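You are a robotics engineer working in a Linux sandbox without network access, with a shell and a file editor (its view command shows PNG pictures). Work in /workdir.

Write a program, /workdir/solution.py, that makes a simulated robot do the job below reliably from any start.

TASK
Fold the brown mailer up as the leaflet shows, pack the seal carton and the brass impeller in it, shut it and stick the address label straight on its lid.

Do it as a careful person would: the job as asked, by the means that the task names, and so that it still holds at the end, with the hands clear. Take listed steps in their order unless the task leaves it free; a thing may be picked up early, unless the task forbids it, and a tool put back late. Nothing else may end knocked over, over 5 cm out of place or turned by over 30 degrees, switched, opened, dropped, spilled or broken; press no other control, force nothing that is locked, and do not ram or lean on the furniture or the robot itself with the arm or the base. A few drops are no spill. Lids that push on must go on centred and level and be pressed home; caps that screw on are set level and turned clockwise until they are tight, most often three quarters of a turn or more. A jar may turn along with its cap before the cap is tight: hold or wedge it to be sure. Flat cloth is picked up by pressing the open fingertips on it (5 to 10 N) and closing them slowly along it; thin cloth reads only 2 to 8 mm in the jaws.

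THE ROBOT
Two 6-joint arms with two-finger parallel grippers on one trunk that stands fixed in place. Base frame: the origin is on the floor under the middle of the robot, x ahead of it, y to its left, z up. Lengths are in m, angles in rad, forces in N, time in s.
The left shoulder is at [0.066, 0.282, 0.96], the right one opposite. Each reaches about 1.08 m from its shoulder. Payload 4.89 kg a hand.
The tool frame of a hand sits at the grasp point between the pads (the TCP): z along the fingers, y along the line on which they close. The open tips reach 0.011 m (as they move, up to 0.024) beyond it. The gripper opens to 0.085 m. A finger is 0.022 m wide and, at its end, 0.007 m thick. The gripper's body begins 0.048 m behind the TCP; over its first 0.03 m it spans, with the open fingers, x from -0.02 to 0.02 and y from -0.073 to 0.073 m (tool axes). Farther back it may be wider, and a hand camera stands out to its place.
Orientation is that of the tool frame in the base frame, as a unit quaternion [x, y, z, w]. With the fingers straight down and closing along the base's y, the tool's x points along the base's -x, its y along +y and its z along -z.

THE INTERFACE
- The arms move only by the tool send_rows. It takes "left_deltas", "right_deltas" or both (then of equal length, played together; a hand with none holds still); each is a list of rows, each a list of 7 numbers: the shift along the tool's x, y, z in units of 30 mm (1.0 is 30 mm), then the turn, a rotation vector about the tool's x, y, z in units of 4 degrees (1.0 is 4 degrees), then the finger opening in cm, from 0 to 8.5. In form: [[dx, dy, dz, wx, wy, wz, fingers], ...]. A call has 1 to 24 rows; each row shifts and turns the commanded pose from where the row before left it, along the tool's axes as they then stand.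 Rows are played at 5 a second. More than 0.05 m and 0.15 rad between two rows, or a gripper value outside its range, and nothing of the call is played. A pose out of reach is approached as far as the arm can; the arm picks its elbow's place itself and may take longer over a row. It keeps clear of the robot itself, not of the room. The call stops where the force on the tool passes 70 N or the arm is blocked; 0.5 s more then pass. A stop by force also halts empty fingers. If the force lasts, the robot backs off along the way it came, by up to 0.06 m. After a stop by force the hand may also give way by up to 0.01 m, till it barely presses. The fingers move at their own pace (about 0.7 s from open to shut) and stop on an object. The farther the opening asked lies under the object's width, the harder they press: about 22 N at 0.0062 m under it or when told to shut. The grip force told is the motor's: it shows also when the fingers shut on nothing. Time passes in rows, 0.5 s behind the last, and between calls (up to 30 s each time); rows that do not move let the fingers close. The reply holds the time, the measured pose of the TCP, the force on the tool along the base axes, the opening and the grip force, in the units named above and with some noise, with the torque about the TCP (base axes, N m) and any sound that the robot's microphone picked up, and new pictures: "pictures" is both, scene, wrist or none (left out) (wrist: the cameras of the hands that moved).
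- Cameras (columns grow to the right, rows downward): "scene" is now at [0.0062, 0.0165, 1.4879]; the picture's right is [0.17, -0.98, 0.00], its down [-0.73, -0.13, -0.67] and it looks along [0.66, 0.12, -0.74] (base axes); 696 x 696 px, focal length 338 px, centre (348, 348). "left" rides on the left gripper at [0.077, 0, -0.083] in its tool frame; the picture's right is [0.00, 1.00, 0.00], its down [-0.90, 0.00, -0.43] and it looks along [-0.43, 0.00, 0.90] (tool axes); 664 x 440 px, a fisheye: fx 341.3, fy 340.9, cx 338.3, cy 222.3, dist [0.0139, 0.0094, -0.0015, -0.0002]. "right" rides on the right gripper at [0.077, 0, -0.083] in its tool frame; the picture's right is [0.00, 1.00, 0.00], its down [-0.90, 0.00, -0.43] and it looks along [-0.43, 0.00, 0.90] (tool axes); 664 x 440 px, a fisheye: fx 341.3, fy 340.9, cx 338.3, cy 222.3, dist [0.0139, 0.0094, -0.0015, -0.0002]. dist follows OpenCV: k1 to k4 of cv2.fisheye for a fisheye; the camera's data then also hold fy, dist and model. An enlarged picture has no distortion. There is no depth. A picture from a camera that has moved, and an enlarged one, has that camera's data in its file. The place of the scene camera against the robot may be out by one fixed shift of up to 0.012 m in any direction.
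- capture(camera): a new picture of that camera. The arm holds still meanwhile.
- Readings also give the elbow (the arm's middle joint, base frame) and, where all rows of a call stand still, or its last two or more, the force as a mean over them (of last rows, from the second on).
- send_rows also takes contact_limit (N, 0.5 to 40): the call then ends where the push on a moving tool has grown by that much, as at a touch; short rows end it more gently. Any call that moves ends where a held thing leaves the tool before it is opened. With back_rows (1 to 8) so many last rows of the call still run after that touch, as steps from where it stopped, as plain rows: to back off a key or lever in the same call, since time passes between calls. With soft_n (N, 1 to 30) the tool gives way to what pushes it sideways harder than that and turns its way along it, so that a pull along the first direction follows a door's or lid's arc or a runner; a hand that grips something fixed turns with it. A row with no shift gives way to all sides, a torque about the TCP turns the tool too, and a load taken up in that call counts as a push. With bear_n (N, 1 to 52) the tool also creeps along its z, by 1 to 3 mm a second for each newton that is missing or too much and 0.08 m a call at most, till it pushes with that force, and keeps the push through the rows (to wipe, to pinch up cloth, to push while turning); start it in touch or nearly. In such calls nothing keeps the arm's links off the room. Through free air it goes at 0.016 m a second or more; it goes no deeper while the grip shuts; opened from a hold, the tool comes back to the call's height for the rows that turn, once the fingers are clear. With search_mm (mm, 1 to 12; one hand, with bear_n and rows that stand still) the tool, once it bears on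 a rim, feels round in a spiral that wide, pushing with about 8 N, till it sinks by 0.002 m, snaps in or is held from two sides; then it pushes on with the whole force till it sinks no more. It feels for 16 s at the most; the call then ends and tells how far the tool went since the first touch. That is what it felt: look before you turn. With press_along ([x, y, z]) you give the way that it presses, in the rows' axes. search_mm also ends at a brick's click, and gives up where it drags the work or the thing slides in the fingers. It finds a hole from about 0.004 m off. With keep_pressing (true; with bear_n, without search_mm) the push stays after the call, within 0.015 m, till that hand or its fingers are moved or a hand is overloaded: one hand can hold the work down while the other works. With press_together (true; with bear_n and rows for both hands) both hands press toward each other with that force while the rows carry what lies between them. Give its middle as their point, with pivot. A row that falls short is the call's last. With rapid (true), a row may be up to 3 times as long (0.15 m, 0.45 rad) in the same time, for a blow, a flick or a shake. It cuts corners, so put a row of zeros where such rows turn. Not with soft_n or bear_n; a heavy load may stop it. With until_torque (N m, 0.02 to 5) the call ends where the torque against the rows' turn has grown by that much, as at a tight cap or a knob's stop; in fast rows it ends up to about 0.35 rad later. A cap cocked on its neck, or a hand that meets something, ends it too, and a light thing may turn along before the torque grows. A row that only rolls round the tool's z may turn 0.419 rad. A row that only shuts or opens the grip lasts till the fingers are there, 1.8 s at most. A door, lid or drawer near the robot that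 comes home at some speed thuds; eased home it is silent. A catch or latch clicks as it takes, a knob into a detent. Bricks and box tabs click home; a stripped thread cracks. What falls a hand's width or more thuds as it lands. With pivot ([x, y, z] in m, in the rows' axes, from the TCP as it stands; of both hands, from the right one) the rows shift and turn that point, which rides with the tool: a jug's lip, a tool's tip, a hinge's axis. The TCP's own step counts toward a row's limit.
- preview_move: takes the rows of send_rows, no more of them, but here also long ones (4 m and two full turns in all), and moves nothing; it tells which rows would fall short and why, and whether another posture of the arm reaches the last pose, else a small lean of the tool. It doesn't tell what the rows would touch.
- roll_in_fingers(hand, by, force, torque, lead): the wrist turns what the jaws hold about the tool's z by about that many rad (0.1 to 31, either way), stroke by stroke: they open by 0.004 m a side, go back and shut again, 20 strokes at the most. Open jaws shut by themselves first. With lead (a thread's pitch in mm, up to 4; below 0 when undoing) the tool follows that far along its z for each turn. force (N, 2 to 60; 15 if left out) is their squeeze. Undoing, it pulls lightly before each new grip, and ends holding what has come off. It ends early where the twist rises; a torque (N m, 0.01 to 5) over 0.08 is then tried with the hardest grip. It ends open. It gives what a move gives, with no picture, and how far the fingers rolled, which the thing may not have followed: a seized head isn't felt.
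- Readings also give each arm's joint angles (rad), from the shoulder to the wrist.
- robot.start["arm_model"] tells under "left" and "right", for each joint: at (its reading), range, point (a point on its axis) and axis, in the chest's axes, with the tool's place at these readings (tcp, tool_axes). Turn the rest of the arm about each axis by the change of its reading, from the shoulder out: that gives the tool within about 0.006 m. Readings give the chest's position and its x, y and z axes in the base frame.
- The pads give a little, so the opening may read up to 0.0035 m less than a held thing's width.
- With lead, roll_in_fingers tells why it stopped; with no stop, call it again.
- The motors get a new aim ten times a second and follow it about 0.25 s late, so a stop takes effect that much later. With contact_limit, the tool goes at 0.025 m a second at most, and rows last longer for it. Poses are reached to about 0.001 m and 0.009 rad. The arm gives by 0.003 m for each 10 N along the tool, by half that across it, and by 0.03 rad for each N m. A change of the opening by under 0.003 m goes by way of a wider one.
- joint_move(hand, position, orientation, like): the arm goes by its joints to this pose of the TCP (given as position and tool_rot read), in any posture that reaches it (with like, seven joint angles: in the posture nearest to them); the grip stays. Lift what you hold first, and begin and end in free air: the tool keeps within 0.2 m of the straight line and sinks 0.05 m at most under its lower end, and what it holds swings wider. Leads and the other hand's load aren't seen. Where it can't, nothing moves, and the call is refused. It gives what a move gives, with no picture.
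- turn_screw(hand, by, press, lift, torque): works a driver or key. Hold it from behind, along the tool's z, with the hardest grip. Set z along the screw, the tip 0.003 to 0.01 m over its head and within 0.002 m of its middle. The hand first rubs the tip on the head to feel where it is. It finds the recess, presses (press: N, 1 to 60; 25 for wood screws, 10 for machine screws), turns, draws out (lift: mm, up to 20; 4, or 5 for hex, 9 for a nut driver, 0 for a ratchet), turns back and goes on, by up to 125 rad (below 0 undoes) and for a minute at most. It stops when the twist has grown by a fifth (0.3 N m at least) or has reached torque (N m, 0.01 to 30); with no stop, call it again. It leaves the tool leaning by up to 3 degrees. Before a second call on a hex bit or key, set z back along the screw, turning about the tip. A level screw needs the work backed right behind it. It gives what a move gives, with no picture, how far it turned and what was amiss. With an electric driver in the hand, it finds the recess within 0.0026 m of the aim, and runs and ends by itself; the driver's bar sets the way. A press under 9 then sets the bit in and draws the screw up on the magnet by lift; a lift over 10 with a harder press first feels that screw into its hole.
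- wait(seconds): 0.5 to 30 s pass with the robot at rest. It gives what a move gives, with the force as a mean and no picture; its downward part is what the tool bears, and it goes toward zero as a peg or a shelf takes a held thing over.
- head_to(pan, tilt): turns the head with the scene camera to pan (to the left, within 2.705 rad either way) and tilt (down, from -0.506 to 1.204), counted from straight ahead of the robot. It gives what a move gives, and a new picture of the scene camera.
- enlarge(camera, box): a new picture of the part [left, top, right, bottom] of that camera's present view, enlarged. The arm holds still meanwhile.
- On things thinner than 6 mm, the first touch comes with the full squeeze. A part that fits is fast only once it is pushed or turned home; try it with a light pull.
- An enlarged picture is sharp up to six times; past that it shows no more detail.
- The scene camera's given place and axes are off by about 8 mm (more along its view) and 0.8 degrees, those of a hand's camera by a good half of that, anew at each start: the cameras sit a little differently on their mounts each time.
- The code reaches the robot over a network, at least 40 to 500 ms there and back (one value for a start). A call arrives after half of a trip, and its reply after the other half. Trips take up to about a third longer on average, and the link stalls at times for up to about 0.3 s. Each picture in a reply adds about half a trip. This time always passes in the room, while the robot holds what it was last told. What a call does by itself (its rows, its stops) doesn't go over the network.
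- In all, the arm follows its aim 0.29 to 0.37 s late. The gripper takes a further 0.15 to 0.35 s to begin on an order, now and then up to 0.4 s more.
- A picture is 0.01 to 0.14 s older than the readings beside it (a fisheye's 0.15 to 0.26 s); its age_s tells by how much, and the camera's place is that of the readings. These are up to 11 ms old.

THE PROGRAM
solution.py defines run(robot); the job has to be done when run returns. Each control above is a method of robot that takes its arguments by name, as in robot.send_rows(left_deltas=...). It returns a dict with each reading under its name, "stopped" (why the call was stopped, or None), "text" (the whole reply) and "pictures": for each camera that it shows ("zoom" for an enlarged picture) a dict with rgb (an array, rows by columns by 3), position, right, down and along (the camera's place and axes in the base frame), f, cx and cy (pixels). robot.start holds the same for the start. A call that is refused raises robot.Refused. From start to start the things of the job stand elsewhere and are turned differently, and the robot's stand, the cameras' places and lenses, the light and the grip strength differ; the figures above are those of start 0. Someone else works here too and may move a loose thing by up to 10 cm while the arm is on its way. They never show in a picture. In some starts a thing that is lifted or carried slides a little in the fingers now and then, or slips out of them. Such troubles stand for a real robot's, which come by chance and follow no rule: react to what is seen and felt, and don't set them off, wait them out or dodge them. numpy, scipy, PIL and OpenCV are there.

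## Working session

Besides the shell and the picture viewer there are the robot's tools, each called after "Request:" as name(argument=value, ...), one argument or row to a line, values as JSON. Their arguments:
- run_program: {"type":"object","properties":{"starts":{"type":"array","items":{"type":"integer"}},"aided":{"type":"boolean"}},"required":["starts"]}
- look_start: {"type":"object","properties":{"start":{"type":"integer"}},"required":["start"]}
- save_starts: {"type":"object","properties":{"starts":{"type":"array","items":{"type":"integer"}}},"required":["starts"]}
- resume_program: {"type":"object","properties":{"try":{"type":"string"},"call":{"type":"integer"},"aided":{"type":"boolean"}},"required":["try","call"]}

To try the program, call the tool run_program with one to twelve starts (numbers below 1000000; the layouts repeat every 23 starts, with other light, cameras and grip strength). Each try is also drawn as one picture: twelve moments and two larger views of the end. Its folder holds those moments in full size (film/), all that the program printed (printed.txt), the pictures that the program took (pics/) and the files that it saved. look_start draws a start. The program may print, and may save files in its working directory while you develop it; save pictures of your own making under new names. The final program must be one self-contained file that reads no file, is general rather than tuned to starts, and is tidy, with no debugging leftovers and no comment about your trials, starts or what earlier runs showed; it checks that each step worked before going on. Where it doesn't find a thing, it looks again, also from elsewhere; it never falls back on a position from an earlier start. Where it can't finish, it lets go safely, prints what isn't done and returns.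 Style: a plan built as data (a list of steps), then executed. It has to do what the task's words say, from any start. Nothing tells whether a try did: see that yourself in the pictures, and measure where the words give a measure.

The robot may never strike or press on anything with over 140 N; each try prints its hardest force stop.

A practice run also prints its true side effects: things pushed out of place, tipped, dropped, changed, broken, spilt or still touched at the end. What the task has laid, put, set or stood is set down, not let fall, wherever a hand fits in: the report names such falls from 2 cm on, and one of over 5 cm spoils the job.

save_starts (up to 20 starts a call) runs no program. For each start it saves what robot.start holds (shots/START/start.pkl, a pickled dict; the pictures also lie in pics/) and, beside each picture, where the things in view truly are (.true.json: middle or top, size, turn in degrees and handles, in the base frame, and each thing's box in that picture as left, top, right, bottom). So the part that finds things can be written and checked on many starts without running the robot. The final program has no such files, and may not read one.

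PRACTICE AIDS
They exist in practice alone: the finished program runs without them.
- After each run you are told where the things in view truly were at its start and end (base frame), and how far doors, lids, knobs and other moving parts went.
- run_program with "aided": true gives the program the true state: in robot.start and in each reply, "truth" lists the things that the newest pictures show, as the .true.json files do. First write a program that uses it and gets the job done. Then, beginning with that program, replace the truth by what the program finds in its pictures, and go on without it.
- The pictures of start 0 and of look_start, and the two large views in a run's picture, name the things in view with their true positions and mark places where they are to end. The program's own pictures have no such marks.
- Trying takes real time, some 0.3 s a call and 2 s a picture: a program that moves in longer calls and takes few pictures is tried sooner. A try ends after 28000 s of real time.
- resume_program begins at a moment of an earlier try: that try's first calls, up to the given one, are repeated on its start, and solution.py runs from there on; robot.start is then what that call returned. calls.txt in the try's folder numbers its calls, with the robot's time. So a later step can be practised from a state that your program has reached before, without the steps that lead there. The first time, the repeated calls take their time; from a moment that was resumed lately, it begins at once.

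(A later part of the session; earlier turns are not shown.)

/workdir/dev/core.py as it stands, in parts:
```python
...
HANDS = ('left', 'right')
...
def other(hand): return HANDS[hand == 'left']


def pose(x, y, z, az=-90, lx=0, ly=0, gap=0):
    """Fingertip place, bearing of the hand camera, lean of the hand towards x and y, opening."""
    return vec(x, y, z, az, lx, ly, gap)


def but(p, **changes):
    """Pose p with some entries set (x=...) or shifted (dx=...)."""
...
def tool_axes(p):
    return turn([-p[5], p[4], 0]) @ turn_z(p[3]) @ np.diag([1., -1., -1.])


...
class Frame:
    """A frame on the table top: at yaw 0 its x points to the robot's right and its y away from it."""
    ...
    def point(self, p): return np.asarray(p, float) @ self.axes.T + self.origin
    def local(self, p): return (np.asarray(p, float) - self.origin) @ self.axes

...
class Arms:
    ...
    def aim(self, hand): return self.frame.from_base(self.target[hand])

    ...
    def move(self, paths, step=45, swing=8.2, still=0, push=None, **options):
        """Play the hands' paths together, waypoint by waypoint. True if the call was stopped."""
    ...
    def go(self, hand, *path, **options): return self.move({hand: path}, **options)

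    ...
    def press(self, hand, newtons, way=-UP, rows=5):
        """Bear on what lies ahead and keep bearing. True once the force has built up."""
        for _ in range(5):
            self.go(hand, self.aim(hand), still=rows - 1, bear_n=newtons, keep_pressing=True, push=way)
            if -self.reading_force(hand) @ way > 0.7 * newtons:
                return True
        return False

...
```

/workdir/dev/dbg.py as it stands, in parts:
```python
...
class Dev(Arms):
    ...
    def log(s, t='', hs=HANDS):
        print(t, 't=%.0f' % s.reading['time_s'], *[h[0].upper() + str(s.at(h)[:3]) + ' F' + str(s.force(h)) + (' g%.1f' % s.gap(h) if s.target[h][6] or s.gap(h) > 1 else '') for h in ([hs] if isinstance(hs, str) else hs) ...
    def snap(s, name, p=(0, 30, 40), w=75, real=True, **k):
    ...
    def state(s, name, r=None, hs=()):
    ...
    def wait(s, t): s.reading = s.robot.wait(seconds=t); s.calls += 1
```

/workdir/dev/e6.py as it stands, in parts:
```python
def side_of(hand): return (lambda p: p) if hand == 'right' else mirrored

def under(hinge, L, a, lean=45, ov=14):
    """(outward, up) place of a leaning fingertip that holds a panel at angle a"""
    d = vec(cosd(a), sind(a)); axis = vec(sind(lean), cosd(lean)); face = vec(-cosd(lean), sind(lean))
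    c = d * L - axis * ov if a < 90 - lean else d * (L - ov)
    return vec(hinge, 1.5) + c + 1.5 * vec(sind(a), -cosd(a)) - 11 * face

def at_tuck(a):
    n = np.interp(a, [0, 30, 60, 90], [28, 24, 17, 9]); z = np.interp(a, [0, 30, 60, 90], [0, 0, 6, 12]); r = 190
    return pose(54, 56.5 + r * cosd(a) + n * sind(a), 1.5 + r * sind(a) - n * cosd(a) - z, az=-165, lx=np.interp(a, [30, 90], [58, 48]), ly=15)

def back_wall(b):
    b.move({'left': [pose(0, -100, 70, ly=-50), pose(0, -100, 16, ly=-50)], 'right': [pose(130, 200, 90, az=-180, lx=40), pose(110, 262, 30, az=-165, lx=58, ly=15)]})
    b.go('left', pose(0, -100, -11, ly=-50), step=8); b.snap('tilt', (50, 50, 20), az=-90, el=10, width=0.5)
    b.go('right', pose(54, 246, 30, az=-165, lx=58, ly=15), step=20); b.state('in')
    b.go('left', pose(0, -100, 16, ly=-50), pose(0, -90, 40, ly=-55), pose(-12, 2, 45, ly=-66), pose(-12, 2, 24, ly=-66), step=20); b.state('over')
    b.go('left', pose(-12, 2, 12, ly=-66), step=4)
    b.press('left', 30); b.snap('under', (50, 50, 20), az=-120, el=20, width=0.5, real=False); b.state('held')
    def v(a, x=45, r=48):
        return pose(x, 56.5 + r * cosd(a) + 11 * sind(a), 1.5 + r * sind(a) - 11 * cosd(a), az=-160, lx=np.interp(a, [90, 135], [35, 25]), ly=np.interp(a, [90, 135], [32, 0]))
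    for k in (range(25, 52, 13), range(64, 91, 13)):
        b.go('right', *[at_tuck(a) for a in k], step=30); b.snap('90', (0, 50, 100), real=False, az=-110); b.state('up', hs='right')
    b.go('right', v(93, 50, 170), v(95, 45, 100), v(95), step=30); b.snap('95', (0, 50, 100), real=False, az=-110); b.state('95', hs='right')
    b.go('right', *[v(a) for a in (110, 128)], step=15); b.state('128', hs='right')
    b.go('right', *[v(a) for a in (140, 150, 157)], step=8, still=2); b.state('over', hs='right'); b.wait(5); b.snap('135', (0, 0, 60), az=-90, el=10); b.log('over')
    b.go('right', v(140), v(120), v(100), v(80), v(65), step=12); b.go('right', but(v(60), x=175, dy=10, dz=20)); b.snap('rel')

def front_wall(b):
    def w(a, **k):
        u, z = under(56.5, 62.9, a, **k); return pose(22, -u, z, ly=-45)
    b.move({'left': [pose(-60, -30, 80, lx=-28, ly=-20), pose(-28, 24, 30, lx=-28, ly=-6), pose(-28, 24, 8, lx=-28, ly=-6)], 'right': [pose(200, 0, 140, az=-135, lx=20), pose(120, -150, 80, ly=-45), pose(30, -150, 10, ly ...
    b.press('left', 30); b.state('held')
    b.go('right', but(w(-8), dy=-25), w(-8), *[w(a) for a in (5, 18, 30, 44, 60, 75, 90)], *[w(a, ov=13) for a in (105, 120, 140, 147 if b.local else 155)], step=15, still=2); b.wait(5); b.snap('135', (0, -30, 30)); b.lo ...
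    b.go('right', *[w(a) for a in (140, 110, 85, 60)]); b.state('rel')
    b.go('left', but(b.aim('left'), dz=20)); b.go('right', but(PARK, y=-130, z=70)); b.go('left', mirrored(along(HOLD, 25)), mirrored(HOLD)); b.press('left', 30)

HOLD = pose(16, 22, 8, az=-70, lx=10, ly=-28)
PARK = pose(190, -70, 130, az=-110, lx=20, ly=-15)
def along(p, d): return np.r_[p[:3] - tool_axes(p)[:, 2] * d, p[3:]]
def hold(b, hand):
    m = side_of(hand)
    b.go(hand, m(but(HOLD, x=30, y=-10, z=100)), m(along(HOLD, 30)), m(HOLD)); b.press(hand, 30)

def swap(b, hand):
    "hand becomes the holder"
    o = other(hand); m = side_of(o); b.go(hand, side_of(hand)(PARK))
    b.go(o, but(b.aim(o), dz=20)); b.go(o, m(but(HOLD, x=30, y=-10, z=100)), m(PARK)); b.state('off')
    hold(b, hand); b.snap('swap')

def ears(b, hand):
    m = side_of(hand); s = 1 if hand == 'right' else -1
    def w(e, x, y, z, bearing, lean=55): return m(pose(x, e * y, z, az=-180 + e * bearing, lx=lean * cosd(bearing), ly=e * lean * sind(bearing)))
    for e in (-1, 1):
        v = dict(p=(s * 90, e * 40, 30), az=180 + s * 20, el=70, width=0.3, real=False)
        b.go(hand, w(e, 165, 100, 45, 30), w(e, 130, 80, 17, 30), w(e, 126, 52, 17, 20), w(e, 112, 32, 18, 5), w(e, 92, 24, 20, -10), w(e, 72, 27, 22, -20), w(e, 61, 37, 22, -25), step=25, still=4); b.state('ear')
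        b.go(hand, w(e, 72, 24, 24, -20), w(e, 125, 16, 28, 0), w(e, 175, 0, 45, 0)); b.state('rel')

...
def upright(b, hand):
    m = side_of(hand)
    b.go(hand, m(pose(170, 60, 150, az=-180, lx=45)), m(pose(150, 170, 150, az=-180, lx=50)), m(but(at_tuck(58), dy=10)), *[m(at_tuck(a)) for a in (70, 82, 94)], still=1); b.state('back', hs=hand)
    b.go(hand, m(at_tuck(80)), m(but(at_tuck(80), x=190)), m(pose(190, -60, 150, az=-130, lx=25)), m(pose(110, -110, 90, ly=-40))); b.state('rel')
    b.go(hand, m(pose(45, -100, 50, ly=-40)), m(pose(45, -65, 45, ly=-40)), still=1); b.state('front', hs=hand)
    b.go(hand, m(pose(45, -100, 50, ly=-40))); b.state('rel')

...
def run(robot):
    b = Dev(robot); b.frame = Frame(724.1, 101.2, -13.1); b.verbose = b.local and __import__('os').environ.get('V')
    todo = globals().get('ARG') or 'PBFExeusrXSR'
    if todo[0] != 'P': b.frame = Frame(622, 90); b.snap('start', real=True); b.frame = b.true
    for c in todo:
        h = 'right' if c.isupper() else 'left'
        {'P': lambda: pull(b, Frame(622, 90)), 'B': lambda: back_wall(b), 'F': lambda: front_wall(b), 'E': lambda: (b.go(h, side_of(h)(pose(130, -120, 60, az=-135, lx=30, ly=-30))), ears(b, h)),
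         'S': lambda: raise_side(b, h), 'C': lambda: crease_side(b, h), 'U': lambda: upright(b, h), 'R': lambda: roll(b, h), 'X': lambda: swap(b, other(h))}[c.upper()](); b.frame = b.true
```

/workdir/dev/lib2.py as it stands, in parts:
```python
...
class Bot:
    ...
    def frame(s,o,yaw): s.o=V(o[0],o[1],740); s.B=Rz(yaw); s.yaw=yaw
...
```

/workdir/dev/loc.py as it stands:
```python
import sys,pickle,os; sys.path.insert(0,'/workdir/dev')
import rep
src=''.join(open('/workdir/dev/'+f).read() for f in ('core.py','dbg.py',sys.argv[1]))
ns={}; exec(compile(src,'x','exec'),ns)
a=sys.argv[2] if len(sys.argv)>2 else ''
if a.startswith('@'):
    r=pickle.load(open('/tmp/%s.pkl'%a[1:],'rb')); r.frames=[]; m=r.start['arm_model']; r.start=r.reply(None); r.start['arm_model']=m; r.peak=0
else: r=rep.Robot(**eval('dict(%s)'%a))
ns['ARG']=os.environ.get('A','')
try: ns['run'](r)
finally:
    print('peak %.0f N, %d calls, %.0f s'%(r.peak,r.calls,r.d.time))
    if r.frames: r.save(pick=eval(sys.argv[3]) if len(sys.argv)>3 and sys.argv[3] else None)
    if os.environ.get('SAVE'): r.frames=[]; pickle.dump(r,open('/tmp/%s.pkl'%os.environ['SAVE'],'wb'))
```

View /tmp/a.png

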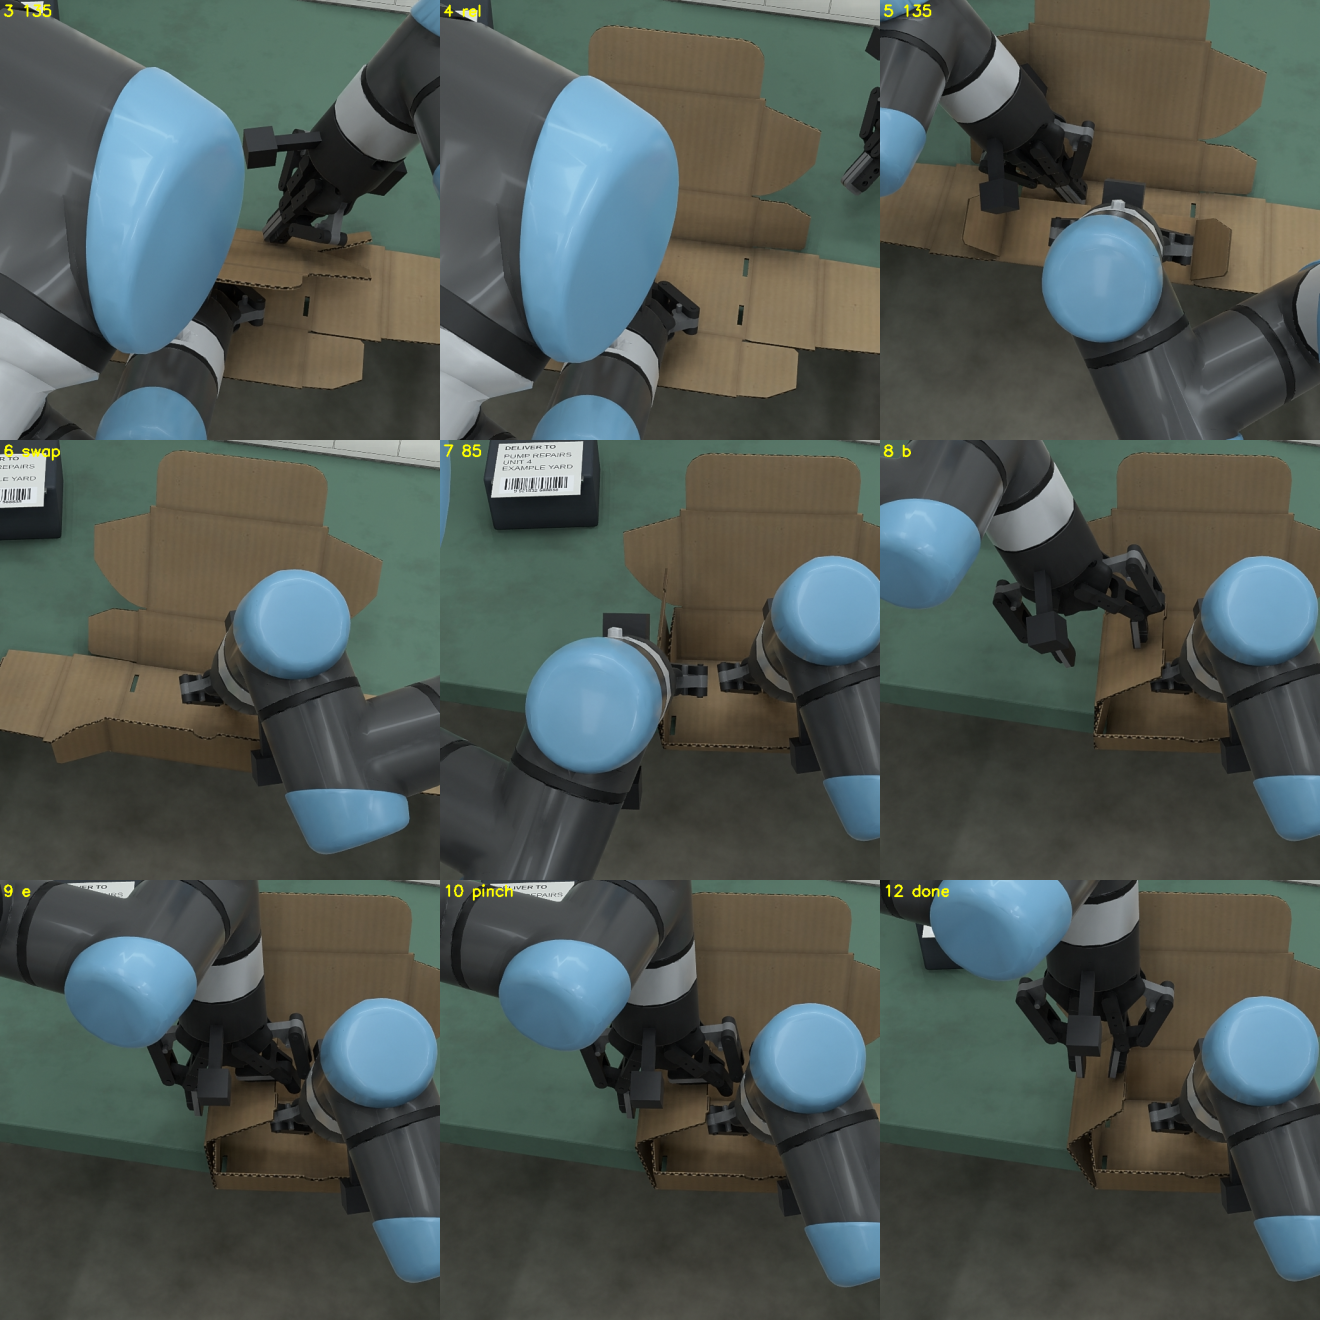

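```bash
cd /workdir/dev; python3 - <<'E'
s=open('e6.py').read()
a=s.index('def front_wall('); z=s.index('def ears(')
s=s[:a]+'''def front_wall(b):
    def w(a, **k):
        u, z = under(56.5, 62.9, a, **k); return pose(22, -u, z, ly=-45)
    b.move({'left': [pose(-60, -30, 80, lx=-28, ly=-20), pose(-20, 14, 30, lx=-28, ly=-12), pose(-20, 14, 8, lx=-28, ly=-12)], 'right': [pose(200, 0, 140, az=-135, lx=20), pose(120, -150, 80, ly=-45), pose(30, -150, 10, ly=-45)]})
    b.press('left', 35); b.state('held')
    b.go('right', but(w(-8), dy=-25), w(-8), *[w(a) for a in (5, 18, 30, 44, 60, 75, 90)], *[w(a, ov=13) for a in (105, 120, 132)], step=15, still=8); b.state('over', hs='right')
    b.go('right', *[w(a) for a in (110, 85, 60)], pose(50, -105, 90, ly=-40)); b.state('rel')

PARK = pose(190, -70, 130, az=-110, lx=20, ly=-15)
GRIP = pose(45, -56.5, 22, az=0, lx=18)
def along(p, d): return np.r_[p[:3] - tool_axes(p)[:, 2] * d, p[3:]]
def grip(b, hand):
    m = side_of(hand); o = other(hand); n = side_of(o); g = but(GRIP, dy=-10, gap=60)
    b.go(hand, m(but(along(g, 85), dx=25)), m(along(g, 60)), m(g)); b.go(hand, m(but(GRIP, gap=14)), still=2); b.go(hand, m(GRIP), still=4); b.state('grip', hs=HANDS)
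    p = b.aim(o)
    if p[1] > -30: b.go(o, but(p, dz=20)); b.go(o, n(pose(60, -5, 110, lx=28, ly=-12)), n(PARK))
    else: b.go(o, but(p, gap=24), still=2); b.go(o, along(but(p, gap=24), 75), n(but(PARK, az=-60)), n(PARK))
    b.snap('held'); b.log('held')

'''+s[z:]
s=s.replace("b.go(hand, m(at_tuck(80)), m(but(at_tuck(80), x=190)), m(pose(190, -60, 150, az=-130, lx=25)), m(pose(110, -110, 90, ly=-40))); b.state('rel')\n    b.go(hand, m(pose(45, -100, 50, ly=-40)), m(pose(45, -65, 45, ly=-40)), still=1); b.state('front', hs=hand)\n    b.go(hand, m(pose(45, -100, 50, ly=-40))); b.state('rel')","b.go(hand, m(at_tuck(80)), m(but(at_tuck(80), x=190)), m(PARK)); b.state('rel')")
s=s.replace("'X': lambda: swap(b, other(h))}[c.upper()](); b.frame = b.true","'G': lambda: grip(b, h)}[c.upper()]()\n        if c in 'PBF': b.frame = b.true\n        elif c in 'Gg': b.frame = Frame(*b.frame.point([b.frame.local(b.true.origin)[0], 0, 0])[:2], b.frame.yaw)")
s=s.replace("'PBFExeusrXSR'","'PBFGegEUSRGsr'").replace("b.wait(5); b.snap('135', (0, 0, 60)","b.wait(15); b.snap('135', (0, 0, 60)")
s=s.replace("def v(a, x=45","def v(a, x=35").replace("pose(-12, 2, ","pose(-15, 2, ")
s=s.replace("(b.go(h, side_of(h)(pose(130, -120, 60, az=-135, lx=30, ly=-30))), ears(b, h))","ears(b, h)")
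open('e7.py','w').write(s)
E
V=1 A=PBFGegE SAVE=s1 python3 loc.py e7.py "" | tail -22; V=1 A=USRGsr SAVE=s2 python3 loc.py e7.py @s1 "[1,2,3,4,5,7,9,10,11,12,16,22]"; cd ..;  cat dev/core.py dev/dbg.py dev/e7.py > solution.py
```

```text
over t=48 L[-14.   -0.9  12.9] F[ 0.  -3.1 33.2] R[35.5 19.2 35.9] F[ 0.6 15.4 20.8] 
  c19 t53 #8 rel @[ 0. -3.  1.] -1/0 BW=84 | couplerR>RLW couplerR>lid padR>BW padR>lid:1 sboxL>lid:0
  c21 t59 held @[-2. -1.  1.] -0/0 BW=82 | padL>top:3
  ARMS CLOSE 0.029
  c22 t64 over @[-2. -0.  1.] 0/0 BW=82 FW=129 R[ 21.  -34.8  33.3] F[  0.1 -10.    3.8] | couplerL>FW:0 couplerL>LFE:2 linkL>FW padL>top:3 padR>FW
  ARMS CLOSE 0.027
  c23 t66 rel @[-2. -0.  1.] 0/0 BW=82 FW=73 | couplerL>FW:1 couplerL>LFE:2 linkL>FW padL>top:3 padR>FW
  c26 t73 grip @[-0. -0.  1.] -0/0 BW=82 FW=90 L[-20.2  13.5   7. ] F[ 0.9  1.4 38.8] R[ 44.4 -56.6  20.3] F[ 0.6 -1.4 -6.3] g2.8 | knuckleR>FW:1 linkR>FW:0 padL>top:3 padR>FW
  c28 t76 #9 held @[-0.  0.  2.] 0/1 BW=82 FW=89 | knuckleR>FW:2 linkR>FW:2 padL>top:3 padR>FW
held t=76 L[-188.3  -68.6  130.1] F[-0.7 -0.3  0.5] R[ 44.5 -56.3  22.1] F[-0.2 -0.1  0.5] g2.8 
  c30 t83 ear @[ 0. -0.  2.] 0/1 BW=80 FW=89 LFE=160 | knuckleR>FW:2 linkR>FW:2 padL>LFE padR>FW
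  c31 t85 rel @[-0.  0.  2.] 0/1 BW=80 FW=89 LFE=92 | knuckleR>FW:2 linkR>FW:2 padL>LFE padR>FW
  c32 t90 ear @[1. 1. 2.] -1/1 BW=77 FW=89 LBE=147 LFE=96 | couplerL>LFE knuckleL>LFE:1 knuckleR>FW:2 linkR>FW:2 padL>LBE padR>FW
  c33 t92 rel @[0. 0. 2.] -0/1 BW=76 FW=89 LBE=83 LFE=92 | couplerL>LFE knuckleL>LFE:1 knuckleR>FW:2 linkR>FW:2 padL>LBE padR>FW
  c37 t101 grip @[-0.  0.  3.] 0/1 BW=76 FW=89 LBE=83 LFE=92 L[-44.7 -56.4  21.2] F[-0.2  0.2 -2.9] g2.8 R[ 44.5 -56.3  22.9] F[-0.  -0.3  3.1] g2.8 | knuckleL>FW:2 knuckleR>FW:2 linkL>FW:2 linkR>FW:2 padL>FW padR>FW
  c39 t107 #10 held @[-0.  0.  3.] 0/2 BW=76 FW=88 LBE=82 LFE=92 | knuckleL>FW:2 knuckleR>FW:2 linkL>FW:2 linkR>FW:2 padL>FW padR>FW
held t=107 L[-44.8 -56.4  22.1] F[-0.4  0.   0.1] g2.8 R[189.2 -68.8 130.1] F[ 0.1 -0.1  0.1] 
  c41 t114 ear @[-0. -0.  4.] -0/2 BW=76 FW=88 LBE=82 LFE=92 RFE=159 | knuckleL>FW:2 linkL>FW:2 padL>FW padR>RFE
  c42 t116 rel @[ 0. -0.  4.] -0/2 BW=76 FW=88 LBE=82 LFE=92 RFE=91 | knuckleL>FW:2 linkL>FW:2 padL>FW padR>RFE
  c43 t121 ear @[-1.  1.  4.] 1/2 BW=77 FW=88 LBE=82 LFE=91 RBE=147 RFE=97 | couplerR>RFE knuckleL>FW:2 knuckleR>RFE:1 linkL>FW:2 padL>FW padR>RBE
  c44 t123 rel @[-0.  0.  4.] 0/2 BW=77 FW=88 LBE=82 LFE=91 RBE=83 RFE=91 | couplerR>RFE knuckleL>FW:2 knuckleR>RFE:1 linkL>FW:2 padL>FW padR>RBE
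peak 40 N, 43 calls, 123 s
  c0 t123 #1 start @[-3. -2.  4.] -1/2 BW=77 FW=88 LBE=82 LFE=91 RBE=83 RFE=91 | 
  c1 t126 back @[ 0. -1.  4.] -0/1 BW=92 FW=89 LBE=82 LFE=91 Lid=5 RBE=83 RFE=91 R[ 55.4  52.5 179.9] F[0.1 0.9 0.4] | knuckleL>FW:2 knuckleR>TF:3 linkL>FW:2 linkR>TF:4 padL>FW padR>TF padR>lid:4
  c2 t130 rel @[ 0. -0.  3.] -0/2 BW=84 FW=88 LBE=82 LFE=91 RBE=83 RFE=91 | knuckleL>FW:2 knuckleR>TF:3 linkL>FW:2 linkR>TF:5 padL>FW padR>TF padR>lid:4
  c3 t133 #2 ready @[ 0. -0.  3.] -0/2 BW=84 FW=88 LBE=82 LFE=91 RBE=83 RFE=91 | knuckleL>FW:2 linkL>FW:2 padL>FW
  c4 t136 #3 85 @[ 0. -0.  4.] -0/2 BW=81 FW=88 LBE=82 LFE=91 RBE=88 RFE=91 RIW=3 ROW=83 RWT=4 | couplerR>RIW:2 couplerR>RWT:4 knuckleL>FW:2 knuckleR>RIW:2 linkL>FW:2 linkR>RIW padL>FW padR>RIW
  c5 t138 #4 a @[ 0. -0.  4.] -0/2 BW=81 FW=88 LBE=82 LFE=91 RBE=89 RFE=91 RIW=3 ROW=89 RWT=4 | knuckleL>FW:2 knuckleR>RIW linkL>FW:2 linkR>RIW:2 padL>FW padR>RIW
  c6 t140 #5 b @[-1.  0.  3.] 0/2 BW=81 FW=88 LBE=81 LFE=91 RBE=90 RFE=91 RIW=11 ROW=90 RWT=61 | knuckleL>FW:2 linkL>FW:2 padL>FW padR>RIW
  c7 t142 #6 c @[-1.  0.  3.] 0/2 BW=81 FW=88 LBE=81 LFE=91 RBE=91 RFE=91 RIW=19 ROW=90 RWT=80 | knuckleL>FW:2 linkL>FW:2 padL>FW padR>RIW
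  c7 t142 c @[-1.  0.  3.] 0/2 BW=81 FW=88 LBE=81 LFE=91 RBE=91 RFE=91 RIW=19 ROW=90 RWT=80 R[74.4  0.1 54.2] F[ 1.3 -0.1  3.6] g62.4 | 
  c8 t143 #7 d @[0. 0. 3.] -0/2 BW=82 FW=88 LBE=81 LFE=91 RBE=90 RFE=91 RIW=41 ROW=90 RWT=85 | knuckleL>FW:2 linkL>FW:2 padL>FW padR>RBE:3 padR>RFE:4 padR>RIW padR>ROW
  c8 t143 d @[0. 0. 3.] -0/2 BW=82 FW=88 LBE=81 LFE=91 RBE=90 RFE=91 RIW=41 ROW=90 RWT=85 R[72.7  0.1 38.8] F[-0.1  0.   3.5] g48.5 | 
  c9 t144 #8 e @[-1.  0.  3.] 0/1 BW=82 FW=89 LBE=81 LFE=91 RBE=91 RFE=91 RIW=64 ROW=90 RWT=85 | knuckleL>FW:2 linkL>FW:2 padL>FW padR>RBE:3 padR>RFE:3 padR>RIW padR>ROW padR>RWT:1
e t=144 R[78.4  0.2 33.9] F[2.5 0.4 4. ] g30.0 
  c10 t146 loose @[-1.  0.  3.] 0/1 BW=82 FW=89 LBE=81 LFE=91 RBE=91 RFE=90 RIW=93 ROW=90 RWT=84 R[87.8  0.3 29.9] F[ 0.6 -0.   3.7] g11.8 | knuckleL>FW:2 knuckleR>RIW:4 knuckleR>ROW:3 knuckleR>RWT:3 linkL>FW:2 padL>FW padR>RBE:4 padR>RFE:3 padR>RIW padR>ROW padR>RWT:1
  !! sound: a click
  c11 t148 #9 pinch @[-2.  0.  4.] 0/1 BW=82 FW=89 LBE=81 LFE=91 RBE=90 RFE=90 RIW=95 ROW=90 RWT=86 | knuckleL>FW:2 knuckleR>RIW:2 knuckleR>ROW:3 knuckleR>RWT:3 linkL>FW:2 linkR>RIW:4 linkR>ROW:5 padL>FW padR>RBE:3 padR>RFE:3 padR>RIW padR>ROW padR>RWT:1
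pinch t=148 R[88.4  0.3 29.8] F[ 3.  -0.2  3.5] g9.5 
  c12 t149 #10 down @[-2.  0.  3.] 0/1 BW=82 FW=90 LBE=81 LFE=91 RBE=90 RFE=90 RIW=91 ROW=90 RWT=90 | knuckleL>FW:2 knuckleR>RIW:1 knuckleR>ROW:1 knuckleR>RWT:3 linkL>FW:2 linkR>RIW:4 linkR>ROW:4 linkR>RWT:5 padL>FW padR>RBE:3 padR>RFE:3 padR>RIW padR>ROW padR>RWT:1
down t=149 R[88.4 -0.3 26.2] F[ 4.2 -3.2 11.2] g9.5 
  c14 t152 #11 done @[-10.  -0.  22.] -0/10 BW=75 FW=90 LBE=80 LFE=89 LOW=7 LWT=2 RBE=93 RFE=94 RIW=122 ROW=63 RWT=60 | knuckleL>FW:1 knuckleR>RIW:1 knuckleR>ROW:1 knuckleR>RWT:3 linkL>FW:1 linkR>RIW:4 linkR>ROW:3 linkR>RWT:4 padL>FW padR>RBE padR>RFE padR>RIW padR>ROW padR>RWT
  c17 t158 grip @[-18.  -0.  10.] -0/4 BW=71 FW=88 LBE=80 LFE=89 RBE=112 RFE=180 RIW=95 ROW=61 RWT=86 L[-44.6 -56.6  22.5] F[-0.1 -0.4  1.9] g2.8 R[ 44.1 -56.7  20.8] F[-0.1 -0.1 -1.7] g2.9 | knuckleL>FW:1 knuckleR>FW:2 knuckleR>RFE:2 linkL>FW:2 linkR>FW:2 linkR>RFE:2 padL>FW padR>FW padR>RFE padR>RIW:0 padR>ROW padR>RWT
  c19 t164 #12 held @[-32.  -1.  16.] 0/8 BW=68 FW=86 LBE=80 LFE=89 RBE=110 RFE=179 RIW=96 ROW=59 RWT=85 | knuckleL>FW:2 knuckleR>FW:1 knuckleR>RFE:1 linkL>FW:2 linkR>FW:1 linkR>RFE:2 padL>FW padR>FW padR>RFE
held t=164 L[-189.2  -68.5  129.9] F[-0.1 -0.1  0.2] R[ 44.2 -56.7  21.4] F[-0.4 -0.3  0.4] g2.9 
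  c20 t167 #13 ready @[ 0. -1. 16.] 0/8 BW=68 FW=86 LBE=80 LFE=89 RBE=110 RFE=179 RIW=96 ROW=59 RWT=85 | knuckleR>FW:2 knuckleR>RFE:2 linkR>FW:2 linkR>RFE:2 padR>FW padR>RFE
  c21 t170 #14 85 @[ 0. -1. 17.] 0/8 BW=68 FW=86 LBE=84 LFE=89 LIW=2 LOW=76 LWT=3 RBE=110 RFE=179 RIW=96 ROW=59 RWT=85 | couplerL>LIW couplerL>LWT:3 knuckleL>LIW:2 knuckleR>FW:2 knuckleR>RFE:2 linkL>LIW linkR>FW:2 linkR>RFE:2 padL>LIW padL>LOW:0 padL>LWT padR>FW padR>RFE
  c22 t172 #15 a @[ 7. -1.  6.] 0/4 BW=69 FW=86 LBE=88 LFE=92 LIW=3 LOW=86 LWT=3 RBE=109 RFE=180 RIW=96 ROW=59 RWT=85 | couplerL>LIW knuckleL>LIW knuckleR>FW:1 knuckleR>RFE:2 linkL>LIW:1 linkR>FW:1 linkR>RFE:2 padL>LIW padL>LOW:0 padL>LWT padR>FW padR>RFE
  c23 t174 #16 b @[8. 1. 6.] -1/5 BW=69 FW=85 LBE=101 LFE=103 LIW=11 LOW=91 LWT=60 RBE=109 RFE=180 RIW=96 ROW=59 RWT=85 | knuckleR>FW:2 knuckleR>RFE:2 linkR>FW:2 linkR>RFE:2 padL>LIW padR>FW padR>RFE
  c24 t175 #17 c @[8. 1. 6.] -1/4 BW=69 FW=86 LBE=99 LFE=96 LIW=50 LOW=91 LWT=56 RBE=109 RFE=180 RIW=96 ROW=59 RWT=85 | knuckleR>FW:2 knuckleR>RFE:2 linkR>FW:2 linkR>RFE:2 padL>LIW padR>FW padR>RFE
  c24 t175 c @[8. 1. 6.] -1/4 BW=69 FW=86 LBE=99 LFE=96 LIW=50 LOW=91 LWT=56 RBE=109 RFE=180 RIW=96 ROW=59 RWT=85 L[-76.3   0.3  56.2] F[-1.8  0.1  6.3] g62.8 | 
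  c25 t177 #18 d @[8. 1. 6.] -1/2 BW=69 FW=88 LBE=89 LFE=92 LIW=87 LOW=88 LWT=46 RBE=109 RFE=180 RIW=96 ROW=59 RWT=85 | knuckleR>FW:2 knuckleR>RFE:2 linkR>FW:2 linkR>RFE:2 padL>LIW padR>FW padR>RFE
  c25 t177 d @[8. 1. 6.] -1/2 BW=69 FW=88 LBE=89 LFE=92 LIW=87 LOW=88 LWT=47 RBE=109 RFE=180 RIW=96 ROW=59 RWT=85 L[-74.3   0.2  40.9] F[ 1.1 -0.5  7.1] g49.2 | 
  c26 t178 #19 e @[6. 1. 6.] -0/2 BW=69 FW=88 LBE=89 LFE=92 LIW=109 LOW=89 LWT=42 RBE=109 RFE=180 RIW=96 ROW=59 RWT=85 | knuckleR>FW:2 knuckleR>RFE:2 linkR>FW:2 linkR>RFE:2 padL>LIW padL>LOW padL>LWT:1 padR>FW padR>RFE
e t=178 L[-77.8  -0.3  35.5] F[ 9.2 -3.1  5.3] g30.9 
  c27 t180 loose @[5. 1. 6.] 0/2 BW=69 FW=88 LBE=91 LFE=90 LIW=128 LOW=90 LWT=47 RBE=109 RFE=180 RIW=96 ROW=59 RWT=85 L[-86.4  -0.4  31.7] F[14.3 -2.4  6.3] g14.4 | knuckleL>LWT:4 knuckleR>FW:2 knuckleR>RFE:2 linkR>FW:2 linkR>RFE:2 padL>LFE:3 padL>LIW padL>LOW padL>LWT padR>FW padR>RFE
  c28 t181 #20 pinch @[4. 0. 6.] 0/3 BW=69 FW=88 LBE=90 LFE=90 LIW=130 LOW=90 LWT=50 RBE=109 RFE=180 RIW=96 ROW=59 RWT=85 | knuckleL>LIW:2 knuckleL>LOW:2 knuckleL>LWT:2 knuckleR>FW:2 knuckleR>RFE:2 linkL>LIW:3 linkL>LOW:5 linkL>LWT:4 linkR>FW:2 linkR>RFE:2 padL>LBE:3 padL>LFE:3 padL>LIW padL>LOW padL>LWT:0 padR>FW padR>RFE
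pinch t=181 L[-86.9  -0.6  31. ] F[10.9 -2.9  4. ] g8.4 
  c29 t183 #21 down @[4. 0. 5.] 0/2 BW=69 FW=88 LBE=90 LFE=90 LIW=130 LOW=90 LWT=50 RBE=109 RFE=179 RIW=96 ROW=59 RWT=85 | knuckleL>LIW:2 knuckleL>LOW:2 knuckleL>LWT:2 knuckleR>FW:2 knuckleR>RFE:2 linkL>LIW:3 linkL>LOW:4 linkL>LWT:4 linkR>FW:2 linkR>RFE:2 padL>LBE:2 padL>LFE:2 padL>LIW padL>LOW padL>LWT:0 padR>FW padR>RFE
down t=183 L[-87.2  -0.6  28. ] F[ 9.1 -3.1 13.7] g8.5 
  c31 t185 #22 done @[ 3. -1.  6.] 0/5 BW=69 FW=85 LBE=83 LFE=90 LIW=77 LOW=50 LWT=28 RBE=109 RFE=179 RIW=96 ROW=59 RWT=84 | knuckleL>LIW:2 knuckleL>LOW:2 knuckleL>LWT:2 knuckleR>FW:2 knuckleR>RFE:2 linkL>LIW:3 linkL>LOW:4 linkL>LWT:4 linkR>FW:2 linkR>RFE:2 padL>LBE:2 padL>LFE:2 padL>LIW padL>LOW padL>LWT:2 padR>FW padR>RFE
peak 23 N, 74 calls, 185 s
```

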